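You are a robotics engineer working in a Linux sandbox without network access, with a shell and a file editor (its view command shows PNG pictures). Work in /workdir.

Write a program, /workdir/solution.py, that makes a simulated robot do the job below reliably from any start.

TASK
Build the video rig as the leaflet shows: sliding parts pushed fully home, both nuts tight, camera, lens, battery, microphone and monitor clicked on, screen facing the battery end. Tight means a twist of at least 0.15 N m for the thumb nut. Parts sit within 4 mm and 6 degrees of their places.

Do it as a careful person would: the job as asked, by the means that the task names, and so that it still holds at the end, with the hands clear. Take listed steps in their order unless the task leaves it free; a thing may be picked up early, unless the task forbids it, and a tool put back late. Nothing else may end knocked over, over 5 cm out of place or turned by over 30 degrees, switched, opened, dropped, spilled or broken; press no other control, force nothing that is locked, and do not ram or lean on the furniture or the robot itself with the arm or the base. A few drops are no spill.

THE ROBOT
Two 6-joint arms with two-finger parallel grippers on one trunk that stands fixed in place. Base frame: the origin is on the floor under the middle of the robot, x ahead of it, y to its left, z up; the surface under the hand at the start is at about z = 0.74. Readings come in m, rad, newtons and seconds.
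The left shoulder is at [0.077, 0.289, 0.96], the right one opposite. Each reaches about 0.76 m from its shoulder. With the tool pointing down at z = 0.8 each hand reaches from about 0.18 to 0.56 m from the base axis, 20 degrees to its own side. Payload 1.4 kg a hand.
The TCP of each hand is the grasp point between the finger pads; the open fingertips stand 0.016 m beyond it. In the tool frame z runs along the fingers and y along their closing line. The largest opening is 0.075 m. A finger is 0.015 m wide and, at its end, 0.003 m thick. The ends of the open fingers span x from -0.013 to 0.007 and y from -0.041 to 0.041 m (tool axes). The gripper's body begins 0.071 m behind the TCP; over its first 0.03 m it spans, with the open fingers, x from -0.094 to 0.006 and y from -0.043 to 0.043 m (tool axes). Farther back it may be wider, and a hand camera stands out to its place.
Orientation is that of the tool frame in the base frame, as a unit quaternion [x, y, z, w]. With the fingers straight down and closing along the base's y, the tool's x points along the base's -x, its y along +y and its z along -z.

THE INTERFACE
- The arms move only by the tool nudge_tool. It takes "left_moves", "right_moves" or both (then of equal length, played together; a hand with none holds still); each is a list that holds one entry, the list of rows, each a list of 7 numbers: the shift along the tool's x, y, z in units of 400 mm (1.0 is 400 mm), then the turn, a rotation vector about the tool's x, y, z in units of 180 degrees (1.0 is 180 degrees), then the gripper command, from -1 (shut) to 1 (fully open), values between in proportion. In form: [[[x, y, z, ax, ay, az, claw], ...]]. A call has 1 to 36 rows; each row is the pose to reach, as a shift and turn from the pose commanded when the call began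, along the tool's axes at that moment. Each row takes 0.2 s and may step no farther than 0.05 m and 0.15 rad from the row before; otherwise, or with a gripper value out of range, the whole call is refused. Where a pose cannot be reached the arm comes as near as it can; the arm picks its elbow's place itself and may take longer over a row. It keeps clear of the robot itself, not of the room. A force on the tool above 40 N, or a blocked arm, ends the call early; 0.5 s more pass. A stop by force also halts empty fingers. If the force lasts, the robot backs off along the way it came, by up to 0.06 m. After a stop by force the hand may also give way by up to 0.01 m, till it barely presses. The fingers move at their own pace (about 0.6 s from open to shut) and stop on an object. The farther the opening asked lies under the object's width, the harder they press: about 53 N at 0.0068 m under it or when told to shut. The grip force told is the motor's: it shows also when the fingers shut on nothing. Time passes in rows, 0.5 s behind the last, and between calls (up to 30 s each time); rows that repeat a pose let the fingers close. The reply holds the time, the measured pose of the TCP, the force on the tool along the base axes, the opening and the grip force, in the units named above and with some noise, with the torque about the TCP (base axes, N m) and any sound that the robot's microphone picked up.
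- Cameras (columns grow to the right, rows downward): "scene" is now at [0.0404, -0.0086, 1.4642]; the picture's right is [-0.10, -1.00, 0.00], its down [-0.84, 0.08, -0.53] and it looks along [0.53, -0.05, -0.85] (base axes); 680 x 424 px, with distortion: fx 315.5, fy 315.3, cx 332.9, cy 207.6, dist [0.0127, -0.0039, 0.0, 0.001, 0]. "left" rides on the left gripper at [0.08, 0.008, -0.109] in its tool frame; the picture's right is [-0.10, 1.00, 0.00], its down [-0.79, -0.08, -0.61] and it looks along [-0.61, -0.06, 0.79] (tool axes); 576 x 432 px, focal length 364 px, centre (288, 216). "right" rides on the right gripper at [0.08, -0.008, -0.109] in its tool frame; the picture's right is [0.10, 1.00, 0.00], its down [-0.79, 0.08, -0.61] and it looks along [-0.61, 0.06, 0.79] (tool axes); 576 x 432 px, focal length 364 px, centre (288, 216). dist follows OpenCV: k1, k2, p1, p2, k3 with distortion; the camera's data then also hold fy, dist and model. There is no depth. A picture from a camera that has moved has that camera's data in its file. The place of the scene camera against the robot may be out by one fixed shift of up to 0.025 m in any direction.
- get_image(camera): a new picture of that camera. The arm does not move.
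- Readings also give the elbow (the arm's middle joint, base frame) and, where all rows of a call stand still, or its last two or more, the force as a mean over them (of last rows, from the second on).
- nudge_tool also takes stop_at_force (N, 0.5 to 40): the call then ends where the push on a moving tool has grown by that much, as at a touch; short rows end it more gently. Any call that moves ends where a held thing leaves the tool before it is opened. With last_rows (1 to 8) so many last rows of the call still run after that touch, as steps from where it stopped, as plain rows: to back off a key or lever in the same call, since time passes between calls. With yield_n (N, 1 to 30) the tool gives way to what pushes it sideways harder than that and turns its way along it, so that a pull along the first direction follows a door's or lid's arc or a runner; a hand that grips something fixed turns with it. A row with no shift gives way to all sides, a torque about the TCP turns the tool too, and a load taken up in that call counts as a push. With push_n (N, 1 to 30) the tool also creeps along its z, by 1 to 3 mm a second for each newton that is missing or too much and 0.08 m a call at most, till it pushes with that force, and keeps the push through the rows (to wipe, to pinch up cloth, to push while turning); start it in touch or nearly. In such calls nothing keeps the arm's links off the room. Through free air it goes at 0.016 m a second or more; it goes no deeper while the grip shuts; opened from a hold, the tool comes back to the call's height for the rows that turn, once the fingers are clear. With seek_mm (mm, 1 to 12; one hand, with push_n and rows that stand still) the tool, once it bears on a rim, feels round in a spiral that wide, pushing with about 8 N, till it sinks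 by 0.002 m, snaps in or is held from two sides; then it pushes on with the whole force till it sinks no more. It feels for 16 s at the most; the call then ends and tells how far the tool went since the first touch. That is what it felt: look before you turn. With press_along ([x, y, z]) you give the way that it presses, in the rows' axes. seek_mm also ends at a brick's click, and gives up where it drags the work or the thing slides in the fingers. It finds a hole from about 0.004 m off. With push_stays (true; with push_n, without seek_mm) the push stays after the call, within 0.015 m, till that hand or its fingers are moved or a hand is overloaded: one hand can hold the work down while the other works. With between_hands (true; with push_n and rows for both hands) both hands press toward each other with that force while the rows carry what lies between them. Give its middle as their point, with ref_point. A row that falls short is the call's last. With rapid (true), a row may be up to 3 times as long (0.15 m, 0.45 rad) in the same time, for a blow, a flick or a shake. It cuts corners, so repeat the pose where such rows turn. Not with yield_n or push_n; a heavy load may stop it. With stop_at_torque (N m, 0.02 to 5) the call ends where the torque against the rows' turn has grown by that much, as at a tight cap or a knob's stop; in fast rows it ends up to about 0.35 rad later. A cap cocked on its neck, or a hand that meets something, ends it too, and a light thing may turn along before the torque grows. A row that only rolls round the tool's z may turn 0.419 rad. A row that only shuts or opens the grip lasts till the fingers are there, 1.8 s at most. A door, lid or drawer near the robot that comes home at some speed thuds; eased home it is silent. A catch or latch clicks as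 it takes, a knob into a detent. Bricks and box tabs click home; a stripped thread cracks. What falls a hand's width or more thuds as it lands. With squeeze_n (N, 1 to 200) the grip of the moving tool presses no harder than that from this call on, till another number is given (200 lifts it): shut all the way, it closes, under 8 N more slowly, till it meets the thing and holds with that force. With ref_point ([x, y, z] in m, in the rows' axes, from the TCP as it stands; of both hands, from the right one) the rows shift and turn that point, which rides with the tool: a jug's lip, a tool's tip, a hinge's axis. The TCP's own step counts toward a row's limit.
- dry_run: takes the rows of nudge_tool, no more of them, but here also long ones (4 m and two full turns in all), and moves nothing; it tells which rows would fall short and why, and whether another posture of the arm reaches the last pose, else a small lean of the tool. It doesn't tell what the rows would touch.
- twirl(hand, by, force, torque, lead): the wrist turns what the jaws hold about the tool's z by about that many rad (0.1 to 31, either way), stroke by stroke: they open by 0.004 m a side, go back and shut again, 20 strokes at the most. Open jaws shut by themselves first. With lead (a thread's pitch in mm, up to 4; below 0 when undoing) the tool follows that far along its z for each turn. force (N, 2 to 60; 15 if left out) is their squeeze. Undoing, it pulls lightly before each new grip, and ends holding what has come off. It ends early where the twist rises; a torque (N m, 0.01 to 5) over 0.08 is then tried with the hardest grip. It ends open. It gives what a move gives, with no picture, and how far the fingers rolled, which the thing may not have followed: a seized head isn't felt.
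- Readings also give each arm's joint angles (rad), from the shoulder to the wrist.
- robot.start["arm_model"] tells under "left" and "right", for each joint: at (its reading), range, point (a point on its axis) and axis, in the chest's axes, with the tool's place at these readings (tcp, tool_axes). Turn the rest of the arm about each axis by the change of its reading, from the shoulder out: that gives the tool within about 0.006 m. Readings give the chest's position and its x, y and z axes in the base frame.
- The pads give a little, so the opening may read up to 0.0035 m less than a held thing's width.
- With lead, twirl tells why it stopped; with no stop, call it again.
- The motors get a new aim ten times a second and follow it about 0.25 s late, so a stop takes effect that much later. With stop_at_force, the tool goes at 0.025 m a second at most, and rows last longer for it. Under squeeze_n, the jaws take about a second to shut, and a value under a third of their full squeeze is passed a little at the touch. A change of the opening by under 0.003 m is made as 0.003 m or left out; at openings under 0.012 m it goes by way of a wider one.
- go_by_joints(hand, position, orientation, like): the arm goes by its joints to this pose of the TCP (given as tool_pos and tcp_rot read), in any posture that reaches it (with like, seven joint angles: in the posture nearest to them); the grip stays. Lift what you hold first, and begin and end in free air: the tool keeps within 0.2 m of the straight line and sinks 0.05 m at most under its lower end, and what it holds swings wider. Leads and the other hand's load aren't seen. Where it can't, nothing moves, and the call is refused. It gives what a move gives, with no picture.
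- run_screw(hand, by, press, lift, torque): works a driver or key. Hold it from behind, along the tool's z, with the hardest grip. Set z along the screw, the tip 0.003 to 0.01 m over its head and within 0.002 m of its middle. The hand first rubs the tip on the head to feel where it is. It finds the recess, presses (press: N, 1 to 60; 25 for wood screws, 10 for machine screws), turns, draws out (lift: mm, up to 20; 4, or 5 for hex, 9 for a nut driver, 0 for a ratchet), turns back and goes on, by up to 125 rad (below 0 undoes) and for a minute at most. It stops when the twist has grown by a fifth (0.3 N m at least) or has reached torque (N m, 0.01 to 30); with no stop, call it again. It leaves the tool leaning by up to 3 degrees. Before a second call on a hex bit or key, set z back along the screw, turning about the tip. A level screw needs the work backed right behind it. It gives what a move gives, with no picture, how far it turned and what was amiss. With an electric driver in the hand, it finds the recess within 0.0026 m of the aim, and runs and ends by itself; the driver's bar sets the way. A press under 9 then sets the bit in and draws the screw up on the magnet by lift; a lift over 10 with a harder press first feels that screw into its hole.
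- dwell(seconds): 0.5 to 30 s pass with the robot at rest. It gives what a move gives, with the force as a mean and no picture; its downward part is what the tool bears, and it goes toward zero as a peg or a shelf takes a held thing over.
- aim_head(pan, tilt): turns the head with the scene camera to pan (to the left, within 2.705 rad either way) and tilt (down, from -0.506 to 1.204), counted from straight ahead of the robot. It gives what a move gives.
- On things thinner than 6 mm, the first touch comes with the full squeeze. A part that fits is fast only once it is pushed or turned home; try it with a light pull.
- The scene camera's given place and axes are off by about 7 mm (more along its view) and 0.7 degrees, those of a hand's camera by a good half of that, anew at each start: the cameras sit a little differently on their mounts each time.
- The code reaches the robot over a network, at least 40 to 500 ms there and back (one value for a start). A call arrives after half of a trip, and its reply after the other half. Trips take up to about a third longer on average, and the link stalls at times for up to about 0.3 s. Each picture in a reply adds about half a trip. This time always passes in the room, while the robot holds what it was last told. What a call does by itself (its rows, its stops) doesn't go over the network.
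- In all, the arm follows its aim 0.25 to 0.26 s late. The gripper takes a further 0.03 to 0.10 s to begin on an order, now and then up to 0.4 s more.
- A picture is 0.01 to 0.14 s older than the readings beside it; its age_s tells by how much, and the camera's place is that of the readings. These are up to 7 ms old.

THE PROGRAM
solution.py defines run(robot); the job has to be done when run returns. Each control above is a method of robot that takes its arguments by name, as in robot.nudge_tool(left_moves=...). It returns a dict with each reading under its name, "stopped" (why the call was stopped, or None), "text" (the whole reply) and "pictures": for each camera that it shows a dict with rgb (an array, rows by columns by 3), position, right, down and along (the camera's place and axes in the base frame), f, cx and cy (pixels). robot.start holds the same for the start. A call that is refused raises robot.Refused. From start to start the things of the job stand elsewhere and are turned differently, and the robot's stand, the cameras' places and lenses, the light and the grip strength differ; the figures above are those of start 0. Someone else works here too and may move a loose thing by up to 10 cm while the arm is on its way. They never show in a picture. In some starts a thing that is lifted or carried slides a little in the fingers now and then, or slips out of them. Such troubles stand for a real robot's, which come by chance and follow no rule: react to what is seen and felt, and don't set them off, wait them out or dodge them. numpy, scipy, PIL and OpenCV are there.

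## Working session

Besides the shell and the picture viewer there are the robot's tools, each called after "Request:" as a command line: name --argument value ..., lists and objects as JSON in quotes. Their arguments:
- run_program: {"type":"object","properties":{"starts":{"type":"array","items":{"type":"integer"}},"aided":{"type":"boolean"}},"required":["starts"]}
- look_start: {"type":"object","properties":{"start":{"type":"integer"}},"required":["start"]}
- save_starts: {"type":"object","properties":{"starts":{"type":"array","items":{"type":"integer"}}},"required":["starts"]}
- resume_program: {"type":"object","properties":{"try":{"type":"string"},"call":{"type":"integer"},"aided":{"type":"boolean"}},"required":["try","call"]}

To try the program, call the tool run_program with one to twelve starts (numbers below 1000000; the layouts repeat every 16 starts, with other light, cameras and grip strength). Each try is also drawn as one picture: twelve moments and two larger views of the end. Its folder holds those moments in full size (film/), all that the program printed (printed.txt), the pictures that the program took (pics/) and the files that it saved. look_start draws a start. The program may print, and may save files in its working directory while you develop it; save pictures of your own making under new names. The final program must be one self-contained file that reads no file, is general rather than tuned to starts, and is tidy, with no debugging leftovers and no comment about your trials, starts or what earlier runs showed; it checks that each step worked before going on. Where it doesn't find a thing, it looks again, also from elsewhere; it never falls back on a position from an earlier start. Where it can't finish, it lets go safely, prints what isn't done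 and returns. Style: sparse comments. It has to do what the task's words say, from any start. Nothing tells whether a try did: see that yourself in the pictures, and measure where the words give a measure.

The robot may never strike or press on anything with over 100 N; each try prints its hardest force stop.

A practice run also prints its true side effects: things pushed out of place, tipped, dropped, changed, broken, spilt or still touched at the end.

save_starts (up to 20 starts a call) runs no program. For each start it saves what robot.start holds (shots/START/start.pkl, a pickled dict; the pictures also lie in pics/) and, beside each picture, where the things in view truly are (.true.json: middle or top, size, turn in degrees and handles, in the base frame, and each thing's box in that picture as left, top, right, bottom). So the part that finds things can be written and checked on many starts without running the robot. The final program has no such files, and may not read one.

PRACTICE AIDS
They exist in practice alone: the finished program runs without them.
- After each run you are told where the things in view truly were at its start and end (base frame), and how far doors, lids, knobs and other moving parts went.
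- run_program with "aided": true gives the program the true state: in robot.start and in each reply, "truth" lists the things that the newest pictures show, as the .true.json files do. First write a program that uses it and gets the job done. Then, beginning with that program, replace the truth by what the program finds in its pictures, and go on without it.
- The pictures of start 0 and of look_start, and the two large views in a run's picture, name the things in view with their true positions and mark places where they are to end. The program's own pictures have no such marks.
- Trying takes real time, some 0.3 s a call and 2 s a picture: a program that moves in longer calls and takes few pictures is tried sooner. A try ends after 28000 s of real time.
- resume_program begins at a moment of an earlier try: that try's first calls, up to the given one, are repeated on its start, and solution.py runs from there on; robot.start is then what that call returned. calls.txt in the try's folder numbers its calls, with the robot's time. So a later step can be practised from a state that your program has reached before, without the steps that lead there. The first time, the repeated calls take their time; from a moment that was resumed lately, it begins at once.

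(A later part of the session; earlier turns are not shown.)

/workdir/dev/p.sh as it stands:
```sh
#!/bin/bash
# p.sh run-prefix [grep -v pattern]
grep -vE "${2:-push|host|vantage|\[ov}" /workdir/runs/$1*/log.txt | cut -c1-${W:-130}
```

```bash
cd /workdir/dev; cat vision.py
```

```text
import functools
import numpy as np
import cv2
from kin import *
from shapes import *
from models import *

TABLE = 0.74


class Model:
    """Axis-aligned boxes and cylinders, with points sampled along their edges."""

    def __init__(self, solids, spacing=0.0015):
        self.solids = solids
        self.lo, self.hi = (np.array([s['span'][k] for s in solids]) for k in (0, 1))
        self.axis = np.array([s['axis'] for s in solids])
        self.paint = np.array([PAINT.index(s['colour']) for s in solids])
        self.round = np.array([s['round'] for s in solids])
        self.flat = np.array([s['flat'] for s in solids])
        self.centre = (self.lo.min(0) + self.hi.max(0)) / 2
        self.size = self.hi.max(0) - self.lo.min(0)
        self.radius = np.linalg.norm(self.size) / 2
        edges = [e + (k,) for k, s in enumerate(solids) for e in self._edges(s, spacing)]
        self.p, self.t, self.n1, self.n2 = (
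            np.vstack([np.broadcast_to(e[i], e[0].shape) for e in edges]) for i in range(4))
        self.solid = np.concatenate([np.full(len(e[0]), e[4]) for e in edges])
        self.group = np.concatenate([np.full(len(e[0]), g) for g, e in enumerate(edges)])
        self.spacing = spacing
        self.skin = np.vstack([self._skin(s) for s in solids if not s['flat']])

    @staticmethod
    def _skin(s):
        h = np.diff(s['span'], axis=0)[0] / 2
        u = np.stack(np.meshgrid(*[np.linspace(-1, 1, int(k / 0.006) + 3) for k in h]), -1).reshape(-1, 3)
        u = u[np.abs(u).max(1) > 0.999]
        if s['axis'] >= 0:
            ring = np.arange(3) != s['axis']
            u[:, ring] /= np.maximum(np.linalg.norm(u[:, ring], axis=1, keepdims=True), 1)
        return s['span'].mean(0) + u * h

    def distance(self, p):
        k = self.flat == 0
        c, half, axis = p[:, None] - (self.lo + self.hi)[k] / 2, (self.hi - self.lo)[k] / 2, self.axis[k]
        d = np.abs(c) - half
        for i in np.flatnonzero(axis >= 0):
            d[:, i, axis[i] - 1] = np.hypot(c[:, i, axis[i] - 1], c[:, i, axis[i] - 2]) - half[i, axis[i] - 1]
            d[:, i, axis[i] - 2] = -1
        return (np.sqrt(np.sum(np.maximum(d, 0) ** 2, 2)) + np.minimum(d.max(2), 0)).min(1)

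    @staticmethod
    def _edges(s, spacing):
        c, h, E = s['span'].mean(0), np.diff(s['span'], axis=0)[0] / 2, np.eye(3)
        face = np.sign(s['flat']) * E[abs(s['flat']) - 1]
        out = []
        if s['axis'] < 0:
            for a in range(3):
                n = max(int(2 * (h[a] - s['round']) / spacing) - 1, 1)
                along = ((np.arange(n) + 1) / (n + 1) * 2 - 1)[:, None] * (h[a] - s['round']) * E[a]
                for n1 in (E[a - 1], -E[a - 1]):
                    for n2 in (E[a - 2], -E[a - 2]):
                        if not s['flat']:
                            out.append((c + h * (n1 + n2) + along, E[a], n1, n2))
                        elif (n1 + n2) @ face > 0.5:
                            out.append((c + h * (n1 + n2) + along, E[a], face, face))
        else:
            a = s['axis']
            n = max(int(2 * PI * h[a - 1] / spacing / 4), 3)
            for end in [face] if s['flat'] else [E[a], -E[a]]:
                for quarter in range(4):
                    phi = (quarter + (np.arange(n) + 0.5) / n)[:, None] * PI / 2
                    out_n = np.cos(phi) * E[a - 2] + np.sin(phi) * E[a - 1]
                    out.append((c + h * (end + out_n), np.cross(E[a], out_n), end, end if s['flat'] else out_n))
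        return out

    def outline(self, eye):
        """Edge points that face the eye: sharp places, rounded places, tangents, solids, groups, softness."""
        v = eye - self.p
        f1, f2 = np.sum(v * self.n1, 1), np.sum(v * self.n2, 1)
        n = np.where(((f1 > 0) & (f2 > 0))[:, None], self.n1 + self.n2,
                     np.abs(f2)[:, None] * self.n1 + np.abs(f1)[:, None] * self.n2)
        n /= np.linalg.norm(n, axis=1, keepdims=True) + 1e-12
        r = self.round[self.solid]
        keep = (f1 > 0) | (f2 > 0)
        parts = [[a[keep] for a in (self.p, self.p + r[:, None] * (n - self.n1 - self.n2), self.t, self.solid,
                                    self.group, r * ((f1 > 0) & (f2 > 0)))]]
        for k in np.flatnonzero((self.axis >= 0) & (self.flat == 0)):
            a, c, h = self.axis[k], (self.lo[k] + self.hi[k]) / 2, (self.hi[k] - self.lo[k]) / 2
            e = np.eye(3)[a]
            d = (eye - c) * (1 - e)
            cos = h[a - 1] / max(np.linalg.norm(d), 1e-9)
            if cos < 0.95:
                m = max(int(2 * (h[a] - self.round[k]) / self.spacing) - 1, 1)
                along = ((np.arange(m) + 1) / (m + 1) * 2 - 1)[:, None] * (h[a] - self.round[k]) * e
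                for sign in (1, -1):
                    p = c + along + h[a - 1] * (cos * unit(d) + sign * np.sqrt(1 - cos ** 2) * np.cross(e, unit(d)))
                    parts.append([p, p, np.tile(e, (m, 1)), np.full(m, k),
                                  np.full(m, self.group[-1] + 2 * k + 1 + (sign > 0)), np.zeros(m)])
        return [np.concatenate(a) for a in zip(*parts)]

    def cast(self, o, D):
        """First hit of rays from o: distance, solid and surface normal."""
        Dn = np.where(np.abs(D) < 1e-9, 1e-9, D)
        t1, t2 = (self.lo - o)[None] / Dn[:, None], (self.hi - o)[None] / Dn[:, None]
        near, far = np.minimum(t1, t2), np.maximum(t1, t2)
        for k in np.flatnonzero(self.axis >= 0):
            i, j = self.axis[k] - 1, self.axis[k] - 2
            c = o - (self.lo[k] + self.hi[k]) / 2
            a, b = Dn[:, i] ** 2 + Dn[:, j] ** 2, Dn[:, i] * c[i] + Dn[:, j] * c[j]
            disc = b * b - a * (c[i] ** 2 + c[j] ** 2 - (self.hi[k, i] - self.lo[k, i]) ** 2 / 4)
            root = np.sqrt(np.maximum(disc, 0))
            near[:, k, i] = near[:, k, j] = np.where(disc > 0, (-b - root) / a, np.inf)
            far[:, k, i] = far[:, k, j] = (root - b) / a
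        enter = np.maximum(np.maximum(near[..., 0], near[..., 1]), near[..., 2])
        leave = np.minimum(np.minimum(far[..., 0], far[..., 1]), far[..., 2])
        enter[(enter > leave) | (enter < 0)] = np.inf
        k, rows = enter.argmin(1), np.arange(len(D))
        t, face = enter[rows, k], near[rows, k].argmax(1)
        face = np.where(self.flat[k] != 0, np.abs(self.flat[k]) - 1, face)
        normal = -np.eye(3)[face] * np.sign(Dn)
        curved = (self.axis[k] >= 0) & (face != self.axis[k]) & np.isfinite(t)
        kc = k[curved]
        radial = (o + D[curved] * t[curved, None] - (self.lo[kc] + self.hi[kc]) / 2) * (1 - np.eye(3)[self.axis[kc]])
        normal[curved] = radial / np.linalg.norm(radial, axis=1, keepdims=True)
        return t, k, normal


MODELS = {name: Model(solids) for name, solids in SHAPES.items()}


class View:
    """One picture of a hand camera. Poses are those of models in the camera's frame."""

    def __init__(self, picture, blocked=None):
        self.rgb = np.ascontiguousarray(picture['rgb'])
        self.f, self.c = picture['f'], np.array([picture['cx'] - 0.5, picture['cy'] - 0.5])
        self.h, self.w = self.rgb.shape[:2]
        self.blocked = np.full((self.h, self.w), np.inf, np.float32) if blocked is None else blocked
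        self.up = np.array([picture[k][2] for k in ('right', 'down', 'along')])
        self.soft = cv2.GaussianBlur(self.rgb.astype(np.float32), (0, 0), 0.7)
        px = cv2.resize(self.soft, None, fx=0.25, fy=0.25, interpolation=cv2.INTER_AREA).reshape(-1, 3)
        rg, bg = px[:, 0] / (px[:, 1] + 1), px[:, 2] / (px[:, 1] + 1)
        green = px[(rg > 0.55) & (rg < 0.97) & (bg > 0.55) & (bg < 0.97) & (rg + bg < 1.76) & (px[:, 1] > 90)]
        self.gain = np.median(green, 0) / RGB[0] if len(green) > 150 else np.ones(3)

    def project(self, p):
        return p[..., :2] / p[..., 2:] * self.f + self.c

    def directions(self, P, tangent):
        """Pixels of these edge points, their tangents and normals in the picture, and their foreshortening."""
        uv = self.project(P)
        T = self.project(P + 1e-3 * tangent) - uv
        length = np.linalg.norm(T, axis=1) + 1e-9
        T /= length[:, None]
        return uv, T, T[:, ::-1] * [1, -1], length * P[:, 2] / self.f * 1e3

    def rays(self, uv):
        return np.column_stack([(uv - self.c) / self.f, np.ones(len(uv))])

    def sample(self, image, uv):
        uv = uv.astype(np.float32)
        if uv.ndim == 2:
            return self.sample(image, uv[:, None])[:, 0]
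        return cv2.remap(image, uv[..., 0], uv[..., 1], cv2.INTER_LINEAR, borderMode=cv2.BORDER_REPLICATE)

    def inside(self, uv, margin=2):
        return np.all((uv > margin) & (uv < np.array([self.w, self.h]) - 1 - margin), axis=-1)

    def block_depth(self, uv):
        ij = np.clip(np.rint(uv).astype(int), 0, [self.w - 1, self.h - 1])
        return self.blocked[ij[..., 1], ij[..., 0]]

    def cast(self, uv, bodies):
        """Depth, body, solid, normal, paint and expected colour at these pixels."""
        depth, body, solid, normal, paint = cast_rays(self.rays(uv), bodies)
        normal[body < 0] = self.up
        colour = RGB[paint] * self.gain * np.clip(0.55 + 0.45 * normal @ self.up, 0.4, 1)[:, None]
        return depth, body, solid, normal, paint, colour

    def classes(self):
        c = np.log(self.soft / self.gain + 8)
        light, r, b = c[..., 1], c[..., 0] - c[..., 1], c[..., 2] - c[..., 1]
        neutral = (np.abs(r + 0.1) < 0.26) & (np.abs(b + 0.12) < 0.2)
        rules = {'unseen': self.blocked < 1, 'red': r > 0.72, 'orange': (r > 0.23) & (b < -0.25),
                 'yellow': (b < -0.65) & (light > 4.6), 'blue': b > 0.26, 'screen': (b > 0.02) & (r < -0.12),
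                 'table': (np.hypot(r + 0.2, b + 0.21) < 0.09) & (light > 4.5),
                 'wood': (r > 0) & (b < -0.2) & (light > 4.2),
                 'dark': neutral & (light < 5.05), 'light': neutral}
        red, table = (cv2.dilate(rules[k].astype(np.uint8), np.ones((5, 5), np.uint8)) > 0 for k in ('red', 'table'))
        classes = np.select(list(rules.values()), [CLASSES.index(k) for k in rules], CLASSES.index('other'))
        classes[red & table & ~rules['red'] & ~rules['unseen']] = 0
        return classes.astype(np.uint8)

    def class_at(self, uv):
        ij = np.clip(np.rint(uv).astype(int), 0, [self.w - 1, self.h - 1])
        return np.where(self.inside(uv, -0.5), self.classes[ij[..., 1], ij[..., 0]], len(CLASSES) - 1)


def cast_rays(D, bodies):
    depth, body, solid = np.full(len(D), np.inf), np.full(len(D), -1), np.full(len(D), -1)
    normal, paint, norm2 = np.zeros((len(D), 3)), np.zeros(len(D), int), np.sum(D * D, 1)
    for b, (model, M) in enumerate(bodies):
        c = apply(M, model.centre)
        near = np.flatnonzero(c @ c - np.maximum(D @ c, 0) ** 2 / norm2 < model.radius ** 2)
        if len(near):
            t, k, n = model.cast(-M[:3, :3].T @ M[:3, 3], D[near] @ M[:3, :3])
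            hit = t < depth[near]
            i = near[hit]
            depth[i], body[i], solid[i], paint[i] = t[hit], b, k[hit], model.paint[k[hit]]
            normal[i] = n[hit] @ M[:3, :3].T
    return depth, body, solid, normal, paint


class Profiles:
    """Points of a model, with the picture's edges found along their normals."""

    def measure(self, view, M, p, t, group, reach, colour, vague, soft):
        self.view, self.reach, self.n, self.p, self.group = view, reach, len(p), p, group
        if self.n < 8:
            return
        P = apply(M, p)
        self.uv, T, self.N, _ = view.directions(P, t @ M[:3, :3].T)
        self.px_per_m = view.f / P[:, 2]
        self.blur = soft * self.px_per_m
        d = np.arange(-reach - 2, reach + 2.01, 0.5)
        line = self.uv[:, None] + d[None, :, None] * self.N[:, None]
        strip = sum(view.sample(view.soft, line + s * T[:, None]) for s in (-1.5, 0, 1.5)) / 3
        grad = strip[:, 4:] - strip[:, :-4]
        level = (strip[:, 4:] + strip[:, :-4]).mean(2) / 2
        change = colour[1] - colour[0]
        size = np.linalg.norm(change, axis=1)
        sure = (size > 0.55 * np.linalg.norm(colour, axis=2).min(0) + 12) & ~vague
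        along = np.einsum('ndc,nc->nd', grad, change / (size[:, None] + 1e-9))
        g = np.where(sure[:, None], np.maximum(along, -0.15 * along), np.linalg.norm(grad, axis=2))
        g[~view.inside(line[:, 2:-2], 1) | (view.block_depth(line[:, 2:-2]) < P[:, 2:] + 0.004)] = 0
        half = np.where(sure[:, None], np.maximum(0.13 * size[:, None], 4), 0) + 2.5 + 0.05 * level
        mid = g[:, 1:-1]
        peak = (mid > g[:, :-2]) & (mid >= g[:, 2:]) & (g[:, :-2] > 0) & (g[:, 2:] > 0)
        bend = np.minimum(g[:, :-2] - 2 * mid + g[:, 2:], -1e-6)
        place = d[3:-3] + 0.25 * np.clip((g[:, :-2] - g[:, 2:]) / bend, -1, 1)
        worth = np.where(peak, mid ** 2 / (mid ** 2 + half[:, 1:-1] ** 2), 0)
        best = np.argsort(-(worth * (1 + 0.001 * mid)), axis=1)[:, :4 + reach // 3]
        self.place, self.worth = np.take_along_axis(place, best, 1), np.take_along_axis(worth, best, 1)

    def offsets(self, M):
        """Shift of each point along its normal at pose M, and its derivative by a twist in the model's frame."""
        P = apply(M, self.p)
        v = self.view
        g = np.column_stack([self.N, -np.sum(self.N * P[:, :2], 1) / P[:, 2]]) * (v.f / P[:, 2:]) @ M[:3, :3]
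        return np.sum((v.project(P) - self.uv) * self.N, 1), np.hstack([g, np.cross(self.p, g)])

    def match(self, M, sigma):
        """Residuals, weights and derivatives for the likeliest picture edge at each point."""
        d, J = self.offsets(M)
        r = self.place - d[:, None]
        w = self.worth * np.exp(-0.5 * r ** 2 / (sigma ** 2 + (0.4 * self.blur[:, None]) ** 2))
        k, rows = w.argmax(1), np.arange(self.n)
        r, w = r[rows, k], w[rows, k]
        count = np.bincount(self.group, w)[self.group]
        bias = 0.15 ** 2 + (0.00012 * self.px_per_m) ** 2 + (0.35 * self.blur) ** 2
        return r, w / (0.3 + count * bias), J, w

    def table(self, sigma):
        grid = np.arange(-self.reach, self.reach + 0.01, 0.5)
        return (self.worth[:, None] * np.exp(-0.5 * (grid[None, :, None] - self.place[:, None]) ** 2 / sigma ** 2)).max(2)


class Edges(Profiles):
    """The edges of a model that show at pose M among the other bodies."""

    def __init__(self, view, model, M, others=(), reach=8, most=700):
        sharp, p, t, solid, group, soft = model.outline(-M[:3, :3].T @ M[:3, 3])
        P = apply(M, p)
        i = np.flatnonzero(P[:, 2] > 0.03)
        i = i[view.inside(view.project(P[i]), 3)]
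        i = i[view.block_depth(view.project(P[i])) > P[i, 2] + 0.004]
        i = thin(i, 2 * most)
        S = apply(M, sharp[i])
        at, _, N, length = view.directions(S, t[i] @ M[:3, :3].T)
        depth, body, hit, normal, paint, colour = (
            a.reshape((2, len(i)) + a.shape[1:])
            for a in view.cast(np.vstack([at - 0.6 * N, at + 0.6 * N]), [(model, M), *others]))
        own = (body == 0) & (hit == solid[i]) & (np.abs(depth - S[:, 2]) < 0.006)
        level = np.abs(np.minimum(depth[0], 9) - np.minimum(depth[1], 9)) < 0.003
        same = (paint[0] == paint[1]) & (np.sum(normal[0] * normal[1], 1) > 0.9) & level
        hidden = (depth < S[:, 2] - np.where(body > 0, 0.001, 0.006)).any(0)
        ok = thin(np.flatnonzero(own.any(0) & ~hidden & ~same & (length > 0.25)), most)
        i, self.solid = i[ok], solid[i[ok]]
        vague = np.isin(paint[:, ok], [PAINT.index('steel'), PAINT.index('open')]).any(0)
        self.measure(view, M, p[i], t[i], group[i], reach, colour[:, ok], vague, soft[i])
        # The outline as a whole may look a little wider or narrower than it is, most of all on mirroring steel.
        self.swell = np.where(vague, 0.0005, 0.00012) * np.subtract(*own[:, ok].astype(int)) * view.f / S[ok, 2]


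def thin(items, most):
    return items if len(items) <= most else items[np.linspace(0, len(items) - 1, most).astype(int)]


def moved(M, twist):
    return M @ pose(rexp(twist[3:]), twist[:3])


def twist_between(A, B):
    D = inv(A) @ B
    return np.r_[D[:3, 3], rlog(D[:3, :3])]


def adjoint(M):
    """Takes twists from M's own frame to the frame it is given in."""
    R, A = M[:3, :3], np.zeros((6, 6))
    A[:3, :3] = A[3:, 3:] = R
    A[:3, 3:] = np.cross(M[:3, 3], R.T).T
    return A


def spread(shift, turn):
    return np.diag(np.r_[np.ones(3) * shift, np.ones(3) * turn] ** 2)


RNG = np.random.default_rng(0)


def search(view, model, M, cov, others):
    """Annealed random search over poses near M for the best edge match."""
    probe = Edges(view, model, M, others, 2, 100)
    if probe.n < 8:
        return M
    J = probe.offsets(M)[1]
    reach = int(np.clip(2.5 * np.sqrt(np.einsum('ni,ij,nj->n', J, cov, J).mean()) + 3, 5, 36))
    e = Edges(view, model, M, others, reach, 260)
    if e.n < 8:
        return M
    J = e.offsets(M)[1]
    L = np.linalg.cholesky(cov + 1e-14 * np.eye(6))
    A = (J @ L).astype(np.float32)
    val, vec = np.linalg.eigh(A.T @ A / e.n)
    A, L, gain = A @ vec, L @ vec, np.sqrt(np.maximum(val, 1e-6))
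    z = RNG.normal(size=(1500, 6)) * np.minimum(1, gain / 3)
    z[0] = 0
    base = np.arange(e.n) * (4 * reach + 1)
    for sigma in (max(reach / 7, 2), 2.5, 1.8, 1.3, 1.0):
        table = e.table(sigma)
        table -= 0.5 * table.mean(1, keepdims=True)
        table[:, [0, -1]] = 0
        table = table.ravel()
        for _ in range(2):
            idx = np.clip((z.astype(np.float32) @ A.T * 2 + 2 * reach + 0.5).astype(np.int32), 0, 4 * reach)
            score = table[idx + base].mean(1) - 0.004 * np.sum(z * z, 1)
            top = z[np.argsort(-score)[:40]]
            z = np.vstack([top, top[RNG.integers(0, 40, 500) // RNG.integers(1, 4, 500)]
                           + RNG.normal(size=(500, 6)) * np.minimum(0.5, 0.5 * sigma / gain)])
    return moved(M, L @ z[0])


class Fit:
    """The pose of a model in a view, from a guess M with covariance cov (twists in the model's frame)."""

    def __init__(self, view, model, M, cov, others=(), wide=True):
        guess, prior = M, np.linalg.inv(cov + 1e-14 * np.eye(6))
        self.info, self.score, self.n = np.zeros((6, 6)), 0.0, 0
        if wide:
            M = search(view, model, M, cov, others)
        for sigmas in ((2.5, 2, 1.5, 1.2), (1.2, 1, 0.8, 0.8)):
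            e = Edges(view, model, M, others, 5)
            if e.n < 8:
                break
            for sigma in sigmas:
                r, w, J, good = e.match(M, sigma)
                K = J.T * w - np.outer((w * e.swell) @ J, w * e.swell) / (1 + w @ e.swell ** 2)
                self.info = K @ J
                M = moved(M, np.linalg.solve(self.info + prior, K @ r - prior @ twist_between(guess, M)))
            self.score, self.n, self.edges = good.mean(), e.n, e
            self.pull = K @ e.match(M, 0.8)[0]
        self.M, self.cov = M, np.linalg.inv(self.info + prior)
```

```bash
cd /workdir/dev; cat detect.py world.py
```

```text
from space import *


def stance(name, R=np.eye(3)):
    """The pose of a part that lies turned by R, with its middle over the origin and the table at z = 0."""
    model = MODELS[name]
    return pose(R, -np.r_[(R @ model.centre)[:2], (model.skin @ R[2]).min()])


def on_table(x, y, yaw):
    return pose(rz(yaw), (x, y, TABLE))


QUARTER = PI / 2
# The ways in which each thing can lie: the usual ones, and those after a fall.
USUAL = {name: [np.eye(3)] for name in SHAPES}
USUAL.update(camera=[np.eye(3), rx(QUARTER), rx(-QUARTER)], battery=[np.eye(3), ry(QUARTER)],
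             mic=[np.eye(3), rx(1.6), rx(-1.6)], monitor=[np.eye(3), ry(-1.69)], filter=[ry(QUARTER)])
FALLEN = {'focus': [ry(1.3), ry(-1.3)], 'matte': [ry(QUARTER), ry(-QUARTER)], 'lens': [ry(-QUARTER)],
          'camera': [ry(QUARTER), ry(-QUARTER)], 'battery': [ry(-QUARTER), rx(QUARTER), rx(-QUARTER), rx(PI)],
          'monitor': [rx(QUARTER), rx(-QUARTER), ry(1.69)], 'nut': [rx(PI), ry(QUARTER)]}
STANCES = {name: [stance(name, R) for R in USUAL[name] + FALLEN.get(name, [])] for name in SHAPES}
for (name, place), *_ in CRADLED.values():
    STANCES[name].append(shift(-MODELS[name].centre[0], 0, place[2] / 1000))
ANCHOR = {'focus': 'red', 'nut': 'red', 'battery': 'orange', 'plate': 'light', 'mic': 'yellow', 'rod': 'light',
          'monitor': 'dark', 'filter': 'blue', 'full filter rest': 'blue', 'full rod rest': 'wood',
          'rod rest': 'wood', 'lens rest': 'wood', 'filter rest': 'wood'}
CELLS, SHIFTS, YAWS = 28, 9, 24


def billboard(n, cell):
    u = (np.arange(n) - (n - 1) / 2) * cell
    return np.stack([*np.meshgrid(u, u), np.ones((n, n))], -1)


def facing(direction):
    right = unit(np.cross(direction, Z) + 1e-9 * Y)
    return np.column_stack([right, np.cross(unit(direction), right), unit(direction)])


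def rim(mask):
    return (cv2.dilate(mask.astype(np.uint8), np.ones((5, 5), np.uint8)[1:-1, 1:-1]) > 0) & ~mask


@functools.cache
def templates(name, k, elevation):
    """For each yaw, the weights with which the classes of a patch of pixels speak for the part."""
    model, S, distance = MODELS[name], STANCES[name][k], 0.45
    R = facing(np.array([np.cos(elevation), 0, -np.sin(elevation)]))
    eye = inv(pose(R, apply(S, model.centre) - distance * R[:, 2]))
    rays = billboard(CELLS, 2.3 * model.radius / CELLS / distance).reshape(-1, 3)
    out = []
    for yaw in np.arange(YAWS) * 2 * PI / YAWS:
        _, body, _, _, paint = cast_rays(rays, [(model, eye @ pose(rz(yaw)) @ S)])
        mask = body >= 0
        ring = rim(mask.reshape(CELLS, CELLS)).ravel()
        out.append(AGREES[paint] * (0.6 * mask / mask.sum() + 0.4 * ring / ring.sum())[:, None])
    return np.array(out, np.float32).reshape(YAWS, -1)


def on_level(view, rays, z):
    """Where rays, given in the base frame, meet this height."""
    eye = view.pose[:3, 3]
    return eye + rays * ((z - eye[2]) / np.minimum(rays[..., 2:], -1e-3))


def seeds(view, name):
    """Places where the picture has much of the thing's colour."""
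    small = view.classes[1::3, 1::3]
    table = np.argwhere(cv2.erode((small == 0).astype(np.uint8), np.ones((3, 3), np.uint8)))[:, ::-1]
    if len(table) < 50:
        return []
    hull = cv2.fillConvexPoly(np.zeros(small.shape, np.uint8), cv2.convexHull(table.astype(np.int32)), 1)
    mask = (small == CLASSES.index(ANCHOR.get(name, 'dark'))) & (cv2.dilate(hull, np.ones((7, 7), np.uint8)) > 0)
    if name == 'monitor':
        mask |= small == CLASSES.index('screen')
    sigma = 0.4 * MODELS[name].radius * view.f / 3 / (1.15 * (view.pose[2, 3] - TABLE))
    density = cv2.GaussianBlur(mask.astype(np.float32), (0, 0), sigma)
    v, u = np.nonzero((density >= cv2.dilate(density, np.ones((5, 5), np.uint8))) & (density > 0.05))
    order = np.argsort(-density[v, u])
    places = on_level(view, view.rays(np.column_stack([u, v])[order] * 3.0 + 1) @ view.pose[:3, :3].T, TABLE + 0.02)
    return [p for p in places if 0.1 < p[0] < 0.82 and abs(p[1]) < 0.8 and
            np.linalg.norm(p - view.pose[:3, 3]) < 0.68][:8]


def rough_poses(view, name, stances):
    """The best template matches of a thing in a view: score, stance and place on the table."""
    model, found = MODELS[name], []
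    for seed in seeds(view, name):
        d = seed - view.pose[:3, 3]
        R = facing(d)
        rays = billboard(CELLS + 2 * SHIFTS, 2.3 * model.radius / CELLS / np.linalg.norm(d)) @ R.T
        patch = view.class_at(view.project(rays @ view.pose[:3, :3]))
        onehot = np.eye(len(CLASSES), dtype=np.float32)[patch]
        windows = np.lib.stride_tricks.sliding_window_view(onehot, (CELLS, CELLS, len(CLASSES)))
        windows = windows.reshape((2 * SHIFTS + 1) ** 2, -1)
        for k in stances:
            score = windows @ templates(name, k, round(np.arcsin(-R[2, 2]) * 5) / 5).T
            best = score.max(0) - 1e-4 * np.arange(YAWS)
            for j in np.flatnonzero((best >= np.roll(best, 1)) & (best > np.roll(best, -1)) & (best > 0.68)):
                row, col = np.array(divmod(score[:, j].argmax(), 2 * SHIFTS + 1)) + CELLS // 2
                ray = rays[row - 1:row + 1, col - 1:col + 1].mean((0, 1))
                p = on_level(view, ray, TABLE + apply(STANCES[name][k], model.centre)[2])
                found.append((best[j], k, on_table(p[0], p[1], np.arctan2(d[1], d[0]) + j * 2 * PI / YAWS)))
    found.sort(key=lambda f: -f[0])
    ranks = [min(i / 2, sum(g[1] == f[1] for g in found[:i])) for i, f in enumerate(found)]
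    return [f for f, rank in zip(found, ranks) if rank < (4 if name == 'nut' else 2) and f[0] > found[0][0] - 0.15]


def patch_of(view, model, M, n=44):
    c = apply(M, model.centre)
    R = facing(c[[2, 0, 1]])[[1, 2, 0]]
    rays = billboard(n, 2.5 * model.radius / n / max(np.linalg.norm(c), 1.3 * model.radius)).reshape(-1, 3) @ R.T
    rays[:, 2] = np.maximum(rays[:, 2], 1e-3)
    return view.project(rays)


def agreement(view, model, M, others=()):
    """How much of a part shows at pose M, how well its colours agree, and how much of its rim is as expected."""
    uv = patch_of(view, model, M)
    depth, body, _, _, paint, _ = view.cast(uv, [(model, M), *others])
    whole = np.isfinite(cast_rays(view.rays(uv), [(model, M)])[0])
    seen = view.class_at(uv)
    good, shown = AGREES[paint, seen], seen < len(CLASSES) - 1
    inside, ring = shown & (body == 0), shown & rim(whole.reshape(44, 44)).ravel()
    return inside.sum() / max(whole.sum(), 1), good[inside].sum() / max(inside.sum(), 1), \
        good[ring].sum() / max(ring.sum(), 1)


def preference(view, model, A, B, others=()):
    """How much better the colours agree with pose B than with A, where the two differ in paint."""
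    uv = patch_of(view, model, A, 70)
    uv = uv[view.inside(uv)]
    if not len(uv):
        return 0.0
    a, b = (view.cast(uv, [(model, M), *others]) for M in (A, B))
    i = np.flatnonzero((a[1] == 0) & (b[1] == 0) & (a[4] != b[4]) & (view.block_depth(uv) > a[0]))
    if not len(i):
        return 0.0
    seen = np.log(view.sample(view.soft, uv[i]) + 8)
    off = [np.minimum(np.abs(seen - np.log(r[5][i] + 8)).mean(1), 0.8) for r in (a, b)]
    return np.sum(off[0] - off[1]) / np.sum(a[1] == 0)
from arm import *
from detect import *

PLAIN = ('base', 'full rod rest', 'full filter rest', 'plate', 'focus', 'battery', 'mic')
KINDS = PLAIN + ('camera', 'full lens rest', 'matte', 'monitor', 'nut', 'nut')
# Turns about a part's middle that leave it looking much the same.
TWINS = {'camera': [rz(PI)], 'battery': [rx(PI), rx(QUARTER), rx(-QUARTER)], 'matte': [rz(PI)], 'lens': [rz(PI)]}


def yaw_of(M):
    return np.arctan2(M[1, 0] - M[0, 1], M[0, 0] + M[1, 1])


def turned(model, M, R):
    return M @ pose(R, model.centre - R @ model.centre)


def doubt(view, model, M, slide, spin, shift=0.0025, turn=0.012):
    """Covariance of a pose in a view: the camera's own, and the thing's sliding and spinning on the table."""
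    A, up = adjoint(inv(M)), M[:3, :3].T @ view.up
    spinning = np.r_[np.cross(model.centre, up), up]
    cov = A @ spread(shift, turn) @ A.T + spin ** 2 * np.outer(spinning, spinning)
    cov[:3, :3] += slide ** 2 * (np.eye(3) - np.outer(up, up))
    return cov


class Match(Fit):
    """A fit, with how much of the thing shows and how well edges and colours agree."""

    def __init__(self, view, model, M, cov, others=(), wide=True):
        super().__init__(view, model, M, cov, others, wide)
        self.view = view
        self.shown, self.colours, surroundings = agreement(view, model, self.M, others)
        self.quality = self.score * self.colours * (0.5 + 0.5 * surroundings)

    @property
    def place(self):
        return self.view.pose @ self.M


class Spot:
    """Where a thing lies on the table, with its sightings there."""

    def __init__(self, M, stance):
        P = M @ inv(stance)
        self.P, self.stance, self.sightings = on_table(P[0, 3], P[1, 3], yaw_of(P)), stance, []

    @property
    def M(self):
        return self.P @ self.stance

    def add(self, match):
        view, A = match.view, adjoint(inv(match.M))
        K = np.linalg.inv(np.eye(6) + match.info @ A @ spread(0.0015, 0.008) @ A.T)
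        self.sightings.append((view.arm, view.read, view.arm.mount @ match.M, K @ match.info, K @ match.pull))


def adjust(arms, spots, rounds=2, tolerance=3.0):
    """Fits the arms' joint errors and the spots to all sightings."""
    spots = [s for s in spots if s.sightings]
    firmness = np.r_[np.tile(1 / ERROR_SPREAD ** 2, 2), np.tile([400, 400, 10], len(spots))]
    for _ in range(rounds):
        H, g = np.diag(firmness), np.zeros(len(firmness))
        for arm, k in zip(arms, (slice(0, 12), slice(12, 24))):
            g[k] = H[k, k] @ (USUAL_ERRORS - arm.errors) - arm.tip_firmness @ arm.errors
            H[k, k] += arm.tip_firmness
        for i, spot in enumerate(spots):
            B = adjoint(inv(spot.stance))[:, [0, 1, 5]]
            for arm, read, seen, W, pull in spot.sightings:
                M = arm.at(read + arm.error_at(read)) @ seen
                J = arm.sensitivity(read, M[:3, 3])
                A, off = np.hstack([-(M[:3, :3].T @ J.reshape(2, 3, 12)).reshape(6, 12), B]), twist_between(M, spot.M)
                k = np.r_[12 * arms.index(arm) + np.arange(12), 24 + 3 * i + np.arange(3)]
                weight = 1 / (1 + off @ W @ off / tolerance ** 2)
                H[np.ix_(k, k)] += weight * A.T @ W @ A
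                g[k] += weight * A.T @ (pull - W @ off)
        step = np.linalg.solve(H, g)
        for arm, change in zip(arms, step[:24].reshape(2, 12)):
            arm.errors = arm.errors + change
        for spot, (x, y, yaw) in zip(spots, step[24:].reshape(-1, 3)):
            spot.P = spot.P @ pose(rz(yaw), (x, y, 0))


class Thing:
    """A part or a rest. It rides on a carrier: a spot, a hand or the base."""

    def __init__(self, name):
        self.name, self.model, self.carrier, self.offset = name, MODELS[name], None, np.eye(4)
        self.failed, self.astray = [], False

    def ride(self, carrier, offset=np.eye(4)):
        self.carrier, self.offset, self.astray = carrier, offset, False

    @property
    def M(self):
        return self.carrier.M @ self.offset

    @property
    def centre(self):
        return apply(self.M, self.model.centre)

    @property
    def lying(self):
        return isinstance(self.carrier, Spot)

    @property
    def portable(self):
        return self.lying and self.name not in ('base', 'rod', 'filter', *CRADLED)


@functools.lru_cache(400)
def candidates(view, name, fallen=False):
    model, found = MODELS[name], []
    for _, k, P in rough_poses(view, name, range(len(STANCES[name] if fallen else USUAL[name]))):
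        M = inv(view.pose) @ P @ STANCES[name][k]
        found.append(Match(view, model, M, doubt(view, model, M, 0.003, 0.14, 0.006, 0.035)))
        found[-1].stance = STANCES[name][k]
    return [m for m in found if m.shown > 0.4 and m.quality > 0.2]


class World:
    """What is known of the things and of the arms' errors."""

    def __init__(self, robot):
        self.robot, self.arms = robot, [Arm(robot, side) for side in SIDE]
        self.things, self.spots, self.table, self.leaflet = [], [], np.zeros((1, 3)), on_table(0.55, 0.05, 0)

    def all(self, name):
        return [t for t in self.things if t.name == name]

    def bodies(self, *without, view=None):
        frame = inv(view.pose) if view else np.eye(4)
        return [(t.model, frame @ t.M) for t in self.things if t not in without and t.carrier]

    def lay(self, thing, M, stance=None):
        if stance is None:
            stance = max(STANCES[thing.name], key=lambda S: M[2, :3] @ S[2, :3] - abs(M[2, 3] - TABLE - S[2, 3]))
        self.spots.append(Spot(M, stance))
        thing.ride(self.spots[-1])

    def match(self, view, thing, slide=0.002, spin=0.03, M=None):
        M = inv(view.pose) @ (thing.M if M is None else M)
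        return Match(view, thing.model, M, doubt(view, thing.model, M, slide, spin), self.bodies(thing, view=view))

    def matches(self, views, thing, M=None):
        centre = apply(thing.M if M is None else M, thing.model.centre)
        found = []
        for view in views:
            c = apply(inv(view.pose), centre)
            if 0.03 < c[2] < 0.7 and view.inside(view.project(c), -0.5 * thing.model.radius * view.f / c[2]):
                found.append(self.match(view, thing, 0.003, 0.05, M))
        return [m for m in found if m.shown > 0.25]

    def gone(self, thing, views):
        """Whether these views show that a thing is no longer in its place."""
        looks = [agreement(v, thing.model, inv(v.pose) @ thing.M, self.bodies(thing, view=v))[:2] + (v,) for v in views
                 if 0.08 < apply(inv(v.pose), thing.centre)[2] < 0.55]
        looks = [(colours, view) for shown, colours, view in looks if shown > 0.55]
        if not looks or max(colours for colours, _ in looks) > 0.6:
            return False
        matches = [self.match(view, thing, 0.006, 0.08) for _, view in looks]
        return all(m.quality < 0.22 and m.shown > 0.4 for m in matches)

    def best_twin(self, thing, matches, lead=0.0):
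        """The turn of a thing that its colours speak for, if not the one assumed."""
        votes = [(sum(preference(m.view, thing.model, m.M, turned(thing.model, m.M, R), self.bodies(thing, view=m.view))
                      for m in matches), R) for R in TWINS.get(thing.name, [])]
        vote, R = max(votes, key=lambda v: v[0], default=(0, None))
        return R if vote > lead else None

    def find(self, thing, views, fallen=False):
        """Looks for a thing anywhere in these views, and lays it where it is found."""
        model, guesses, best, most = thing.model, [], None, 0.08
        for m in sorted((m for v in views for m in candidates(v, thing.name, fallen)), key=lambda m: -m.quality):
            spot = Spot(m.place, m.stance)
            free = body_distance(skin_balls(model, spot.M), self.bodies(thing)) > -0.004 and body_distance(
                np.r_[apply(spot.M, model.centre), 0][None], self.bodies(thing)) > 0.008
            near = [gap(spot.P, g.P) for g in guesses if g.stance is spot.stance]
            if free and len(guesses) < 6 and not any(d < 0.02 and (a < 0.3 or thing.name == 'nut') for d, a in near):
                guesses.append(spot)
        for spot in guesses:
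            matches = self.matches(views, thing, spot.M)
            support = sum(m.shown * (m.quality - 0.28) for m in matches)
            if support > most:
                best, most = (spot, matches), support
        if not best:
            return False
        spot, matches = best
        R = self.best_twin(thing, matches)
        self.lay(thing, spot.M if R is None else turned(model, spot.M, R))
        for m in matches if R is None else self.matches(views, thing):
            if m.quality > 0.3:
                thing.carrier.add(m)
        adjust(self.arms, self.spots)
        return True

    def calibrate(self, views):
        """A first fit of the arms' errors, on the things that are hard to mistake."""
        spots = []
        for name in PLAIN:
            found = [max(c, key=lambda m: m.quality) for c in (candidates(v, name) for v in views) if c]
            if found:
                best = max(found, key=lambda m: m.quality)
                spots.append(Spot(best.place, best.stance))
                for m in found:
                    d, a = gap(m.place, best.place)
                    if m.quality > 0.35 and d < 0.12 and a < 0.5:
                        spots[-1].add(m)
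        for tolerance in (20, 8, 3):
            adjust(self.arms, spots, 3, tolerance)
        self.spots += spots
        return spots

    def map_table(self, views):
        """The outline of as much of the table as has been seen, and the foot of the leaflet."""
        x, y = np.meshgrid(np.arange(0.1, 1.0, 0.01), np.arange(-0.8, 0.8, 0.01))
        points, votes = np.stack([x, y, 0 * x + TABLE], -1), 0
        for view in views:
            P = apply(inv(view.pose), points)
            seen = np.where(P[..., 2] > 0.05, view.class_at(view.project(P)), len(CLASSES) - 1)
            votes = votes + np.eye(len(CLASSES))[seen] / np.sum(P * P, -1, keepdims=True)
        green, light = (votes[..., CLASSES.index(k)] / (votes[..., :-1].sum(-1) + 1) for k in ('table', 'light'))
        mask = cv2.morphologyEx((green > 0.23).astype(np.uint8), cv2.MORPH_OPEN, np.ones((4, 4), np.uint8))
        _, labels, stats, _ = cv2.connectedComponentsWithStats(mask)
        if len(stats) > 1:
            self.table = ConvexHull(points[labels == 1 + stats[1:, cv2.CC_STAT_AREA].argmax(), :2]).equations
        u, v = np.meshgrid(np.arange(-30, 31), np.arange(-30, 31))
        most = 0.8
        for yaw in np.radians(np.arange(-20, 21, 2)):
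            behind, aside = u * np.cos(yaw) + v * np.sin(yaw), np.abs(v * np.cos(yaw) - u * np.sin(yaw))
            inside = (behind > 0) & (behind < 8) & (aside < 22)
            around = (np.abs(behind) < 4) & (aside < 26) & ~inside
            score = cv2.filter2D(light - green, -1, inside / inside.sum()) + cv2.filter2D(green, -1, around / around.sum())
            if score.max() > most:
                most, self.leaflet = score.max(), on_table(x.flat[score.argmax()], y.flat[score.argmax()], yaw)

    def margin(self, points):
        """How far points of the table are from its edges and from the leaflet."""
        p = (points - self.leaflet[:2, 3]) @ self.leaflet[:2, :2]
        return np.minimum(-(points @ self.table[:, :2].T + self.table[:, 2]).max(-1),
                          np.maximum(-p[..., 0], np.abs(p[..., 1]) - 0.23))

    def take_stock(self, views):
        """Finds the things that are still unknown, and parts the rests from what lies on them."""
        for thing in [t for t in self.things if not t.carrier]:
            if self.find(thing, views) and thing.name.startswith('full '):
                rest = Thing(thing.name[5:])
                self.lay(rest, thing.M)
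                self.things[self.things.index(thing)] = rest
                for name, place in CRADLED[rest.name]:
                    self.things.append(Thing(name))
                    self.lay(self.things[-1], thing.M @ shift(*np.array(place) / 1000), STANCES[name][-1])
        return all(t.carrier for t in self.things)
```

```bash
cd /workdir; W=150 dev/p.sh 031_start14 | head -70; cat runs/031_start14/printed.txt | tail -5
```

```text
[ck survey call 110]
camera camera right 4.3 [ 505.8 -336.   769. ]
  see camera 0.66 1.00 [-3.4  3.9 -3.8 -0.7  8.8 -4.3] [-0.029]
  see camera 0.64 0.99 [-2.9  3.2 -1.3 -3.8  5.7 -2.5] [-0.024]
  grip camera 69.9 70.0 [ 0.5 -0.2  0.1]
  weight 3.8
  hold camera 0.68/0.96 0.68/0.96 0.68/0.96 435 [-0.8 -0.4 -0.2  1.4 -0.4  1.7]
  hold camera 0.70/0.97 0.70/0.97 0.70/0.97 435 [-0.7 -0.4 -0.2  2.9 -1.3  1.8]
  down [ -0.9   1.6   0.6  -2.2  -1.7 -12. ]
  see camera 0.69 1.00 [ 0.7  1.3  0.4 -3.6  4.5  9.8] [-0.039]
camera camera left 2.3 [370.1 505.  740. ]
  see camera 0.34 0.97 [-1.7  3.   1.  -8.  61.1 33. ] [0.0]
  see camera 0.37 0.97 [-1.6  2.6 -0.5 -3.6 28.5 31.5] [-0.001]
  grip camera 54.7 55.7 [ 2.4 -0.3  0.5]
  weight 4.1
  hold camera 0.13/0.93 0.23/0.97 0.31/0.91 171 [-1.  -0.2  1.4  8.4 -5.9  4.5]
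  SLIP [   8.3   -1.    -8.4   -7.6 -453.3  -17.4]
  hold camera 0.39/0.88 0.67/0.85 0.67/0.85 457 [  1.2   0.2   1.7 -13.4 -39.4   1.4]
  SLIP [  2.2   1.    6.7   8.8 -67.5  -2.8]
  down [-0.6  6.   0.3 24.9  2.3 -0.1]
  see camera 0.60 1.00 [-0.4 -0.1  1.2 15.   7.   1.7] [-0.0]
camera camera left 0.0 False
  see camera 0.58 1.00 [-0.6  2.2  0.4 11.4  1.7 -1.5] [-0.03]
  grip camera 57.8 58.0 [-0.1 -0.2  0.8]
  weight 6.5
  hold camera 0.66/0.82 0.66/0.82 0.66/0.82 510 [-0.7  0.   0.4 -1.8 -6.1  5. ]
  hold camera 0.58/0.93 0.59/0.93 0.59/0.93 513 [-0.8  0.1  0.4  6.  -8.5  3.1]
  rig 0.75 0.97 401 [-0.2 -3.3  2.5 -1.8 -0.1 -2.1]
  hold camera 0.63/0.95 0.63/0.95 0.63/0.95 513 [ -0.9   0.3   0.5  -4.  -10.1  -1.5]
TEXT heard: snap
  fitted 0.74 554 0.59 0.97 1.00 depth 7.1 of 7.5 [-0.1  0.   0.4  1.5 -2.5  1.8]
DONE camera 191 276
[ck camera call 191]
lens lens left 0.6 False
  see lens 0.50 1.00 [-2.3 -6.1  4.7 -8.3 -1.9  1. ] [-0.067]
  see lens 0.55 1.00 [  1.7  -2.    4.3  -3.7 -14.1  -2.4] [-0.069]
TEXT left (row 1: the arm would meet the robot's body; short by 0.022 m and 0.017 rad)
TEXT left (row 1: the arm would meet the robot's body; short by 0.026 m and 0.07 rad)
TEXT left (row 1: the arm would meet the robot's body; short by 0.007 m and 0.035 rad)
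  grip lens 0.0 48.4 [  0.4  -1.3 -60.4]
TROUBLE the grip on the lens failed
TROUBLE there is no way to take the lens
TEXT left (row 1: joint 4 at its end; short by 0.033 m and 0.035 rad)
TEXT right (row 4: the arm would meet the other arm; short by 0.012 m and 0.052 rad)
TEXT right (row 18: the arm would meet the other arm; short by 0.005 m and 0.14 rad)
  also moved lens rest
  found lens [193.8  38.5 764.2] was [191.4  45.5 770. ] [0. 0. 1.]
TROUBLE there is no way to take the lens
TEXT right (row 7: joint 4 at its end; short by 0.008 m and 0.0 rad)
TEXT right (row 5: joint 4 at its end; short by 0.004 m and 0.052 rad)
TEXT left (row 1: joint 4 at its end; short by 0.009 m and 0.052 rad)
TEXT left (row 1: joint 4 at its end; short by 0.005 m and 0.052 rad)
TEXT left (row 1: joint 4 at its end; short by 0.019 m and 0.087 rad)
  also moved lens rest
  found lens [193.   46.1 764.2] was [193.8  38.5 764.2] [0. 0. 1.]
TROUBLE there is no way to take the lens
DONE lens 220 326
[ck lens call 220]
TEXT left (row 1: joint 4 at its end; short by 0.03 m and 0.035 rad)
TEXT left (row 1: joint 4 at its end; short by 0.01 m and 0.122 rad)
TEXT left (row 1: joint 4 at its end; short by 0.004 m and 0.052 rad)
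  also moved lens rest
  found lens [189.6  37.8 770. ] was [193.   46.1 764.2] [0. 0. 1.]
battery battery left 2.5 [316.2 468.8 756. ]
TEXT left (row 1: joint 4 at its end; short by 0.04 m and 0.105 rad)
  see battery 0.42 1.00 [ 1.8  3.6  5.3 -7.9  3.  12.6] [-0.032, -0.02, -0.031]
  see battery 0.43 1.00 [  1.3   2.5   0.5 -12.4   5.   13.8] [-0.031, -0.019, -0.028]
  see battery 0.42 1.00 [  1.9   2.8   0.3 -11.2   9.   13.9] [-0.031, -0.018, -0.029]
  grip battery 0.0 56.0 [ -37.2 -123.7 -201.6]
TROUBLE the grip on the battery failed
FAILED lens there is no way to take the lens
FAILED battery the battery is not where it was
```

```bash
cd /workdir; W=150 dev/p.sh 031_start6 | head -90; cat runs/031_start6/printed.txt | tail -5; ls runs/031_start6 | head -20
```

```text
[ck survey call 38]
camera camera left 2.3 [474.9 490.  740. ]
  see camera 0.47 1.00 [ 3.3  6.8 -3.2  9.9  1.8 -5.1] [0.0]
  see camera 0.44 0.97 [ 0.1  5.5  0.6 11.4 -8.2 -0.8] [-0.0]
  see camera 0.39 0.99 [ 0.2  3.4 -1.3  3.   3.4 15.3] [0.0]
  grip camera 54.6 55.7 [0.4 0.3 0.1]
  weight 4.5
  hold camera 0.14/0.84 0.24/0.85 0.24/0.85 183 [-0.4 -0.1  0.8  7.6 -2.5  1.5]
  SLIP [-5.9  0.   6.3  2.2  0.8 -4.6]
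TEXT heard: thud
TEXT stopped in row 24 (left hand): the held thing left the tool
TROUBLE the left arm stopped in row 24 (left hand): the held thing left the tool
  LOST camera [491.4 461.6 940.2]
  found camera [582.7 387.6 769. ] was [501.7 460.8 783.7] [0. 1. 0.]
camera camera left 4.3 [550.1 503.7 769. ]
  see camera 0.61 1.00 [-0.  -1.4 -0.1  2.2  2.2 -4. ] [-0.075]
  grip camera 70.0 70.0 [-0.4 -0.4 -1.2]
  weight 5.8
  hold camera 0.65/0.94 0.65/0.94 0.65/0.94 589 [-0.4  0.4 -0.1  1.2 -1.   1.6]
  hold camera 0.64/0.82 0.64/0.82 0.64/0.82 589 [-0.4  0.4 -0.1  0.  -0.5  1.1]
  down [ -3.9  -1.4   0.6  -1.3  -0.4 -15.7]
  see camera 0.57 1.00 [ 0.2 -0.  -0.2  4.2 -0.8 -4.7] [-0.069]
camera camera left 2.3 [550.  460.1 740. ]
  see camera 0.73 0.90 [-1.5 -1.1  1.9  0.6 -3.2 -4.7] [-0.0]
  grip camera 0.0 55.7 [-1.  -0.4 -0.1]
TROUBLE the grip on the camera failed
camera camera left 2.3 [474.9 490.  740. ]
  see camera 0.49 1.00 [-0.3 -1.1 -2.5 -3.6 -5.8 -7.7] [-0.0]
  grip camera 54.9 55.7 [ 1.3 -0.1 -0.5]
  weight 6.5
  hold camera 0.72/0.96 0.72/0.96 0.74/0.97 159 [ 0.9  0.1 -0.5 -1.7  6.4  3.2]
  hold camera 0.85/0.95 0.87/0.96 0.86/0.96 158 [  1.    0.4   0.3   2.7 -14.2  11.9]
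  down [ -2.2   4.2   0.3  11.5  -0.6 -14.2]
  see camera 0.62 0.99 [  0.6   2.5  -0.9  -8.1  -9.4 -16.6] [-0.0]
camera camera left 0.0 False
  see camera 0.74 1.00 [-0.  -2.9 -0.4 -0.7 -0.1  6.4] [-0.033]
  grip camera 57.7 58.0 [-0.   0.2 -0.8]
  weight 6.8
  hold camera 0.76/0.95 0.76/0.95 0.75/0.95 367 [ 0.3  0.1  0.7  3.  -6.   1.1]
  hold camera 0.65/0.95 0.65/0.95 0.65/0.95 367 [ 0.2  0.1  0.8  6.4 -7.3 -2.4]
  rig 0.84 0.95 388 [ 0.6  2.8  2.4  5.7  4.8 -3.8]
  hold camera 0.70/0.97 0.70/0.97 0.70/0.97 366 [ 0.3  0.3  0.7  2.6 -6.5 -3.2]
TEXT heard: snap
  fitted 0.92 232 0.68 0.97 1.00 depth 6.9 of 7.5 [ 0.3 -0.2  0.7 -2.4  4.2  1.1]
DONE camera 146 378
[ck camera call 146]
lens lens left 1.2 [250.   86.6 764.2]
  see lens 0.63 1.00 [-2.3  9.5  3.1  7.7 -8.6  0.4] [-0.005]
  see lens 0.52 1.00 [ 2.3 -0.3  3.6  0.6  0.4 -1.5] [-0.012]
TEXT left (row 4: the arm would meet the robot's body; short by 0.013 m and 0.0 rad)
TEXT left (row 1: the arm would meet the robot's body; short by 0.01 m and 0.035 rad)
TEXT left (row 1: the arm would meet the robot's body; short by 0.008 m and 0.052 rad)
TEXT left (row 1: the arm would meet the robot's body; short by 0.006 m and 0.052 rad)
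  grip lens 45.6 48.4 [  0.6   2.  -12.9]
  weight -10.7
  hold lens 0.60/0.93 0.59/0.92 0.59/0.92 343 [ -0.2   0.   -0.   -0.6 -22.4   1.7]
  hold lens 0.59/0.94 0.58/0.94 0.49/0.94 343 [ -0.2   0.1  -0.   -0.7 -19.9   1.9]
  down [  4.7  -9.2  17.2 -13.9  20.8   6.2]
  see lens 0.59 1.00 [  4.6 -11.    0.1  -8.9 -18.6   8.5] [-0.011]
lens lens right 0.0 False
  see lens 0.72 1.00 [ -1.3  -0.6   0.4  -1.  -15.7   1.8] [-0.054]
  see lens 0.71 1.00 [  1.1  -1.    0.1  -1.2 -15.8  -2.4] [-0.06]
  see lens 0.71 1.00 [  2.1  -0.    0.4  -0.5 -14.4   0.7] [-0.059]
  grip lens 46.8 48.4 [-0.5 -0.7 -0.3]
  weight 2.4
  hold lens 0.69/0.95 0.69/0.95 0.69/0.95 411 [ 0.5 -0.2 -0.7  0.2 -6.9  2. ]
  hold lens 0.71/0.97 0.71/0.97 0.71/0.97 413 [ 0.5 -0.2 -0.7  0.2 -7.1  2. ]
  rig 0.73 0.90 700 [ -1.    1.2   6.2  13.2 -13.2   5.1]
  hold lens 0.63/0.92 0.62/0.93 0.62/0.93 409 [ 0.5 -0.2 -0.5  0.2 -6.4  2.6]
TEXT heard: snap
  fitted 0.17 592 0.08 0.54 0.96 depth 14.7 of 10.0 [ 4.7  0.2  0.   0.  -0.2  4.5]
TROUBLE the lens is not where it was
TEXT left (row 8: joint 4 at its end; short by 0.011 m and 0.035 rad)
TEXT left (row 1: joint 4 at its end; short by 0.012 m and 0.017 rad)
TEXT left (row 1: joint 4 at its end; short by 0.034 m and 0.052 rad)
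TEXT left (row 3: joint 4 at its end; short by 0.044 m and 0.07 rad)
TEXT left (row 12: joint 6 at its end; short by 0.009 m and 0.14 rad)
TEXT left (row 5: joint 4 at its end; short by 0.008 m and 0.157 rad)
TEXT left (row 1: joint 4 at its end; short by 0.005 m and 0.105 rad)
TEXT left (row 2: joint 4 at its end; short by 0.007 m and 0.087 rad)
TEXT left (row 22: the arm would meet the robot's body; short by 0.027 m and 0.052 rad)
TEXT left (row 1: joint 4 at its end; short by 0.014 m and 0.087 rad)
TEXT left (row 1: the arm would meet the robot's body; short by 0.024 m and 0.035 rad)
TEXT left (row 1: joint 4 at its end; short by 0.03 m and 0.14 rad)
TEXT left (row 1: the arm would meet the robot's body; short by 0.045 m and 0.035 rad)
TEXT left (row 1: the arm would meet the robot's body; short by 0.007 m and 0.122 rad)
TEXT left (row 6: the arm would meet the robot's body; short by 0.014 m and 0.035 rad)
TEXT left (row 1: the arm would meet the robot's body; short by 0.044 m and 0.052 rad)
TEXT left (row 1: the arm would meet the robot's body; short by 0.034 m and 0.14 rad)
TEXT left (row 1: the arm would meet the robot's body; short by 0.045 m and 0.105 rad)
FAILED lens the left arm stopped in row 6 (left hand): the force on the tool passed its limit at 80 N (the readings are from after the stop); the commanded pose is now the measured one
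FAILED battery the left arm stopped in row 3 (left hand): the force on the tool passed its limit at 45 N (the readings are from after the stop) (hand on the robot's body); the commanded pose is now the measured one
calls.txt
ck_battery.pkl
ck_camera.pkl
ck_lens.pkl
ck_survey.pkl
film
film.png
log.txt
ov000.jpg
ov001.jpg
ov002.jpg
ov003.jpg
ov004.jpg
ov005.jpg
ov006.jpg
ov007.jpg
ov008.jpg
ov009.jpg
ov010.jpg
ov011.jpg
```

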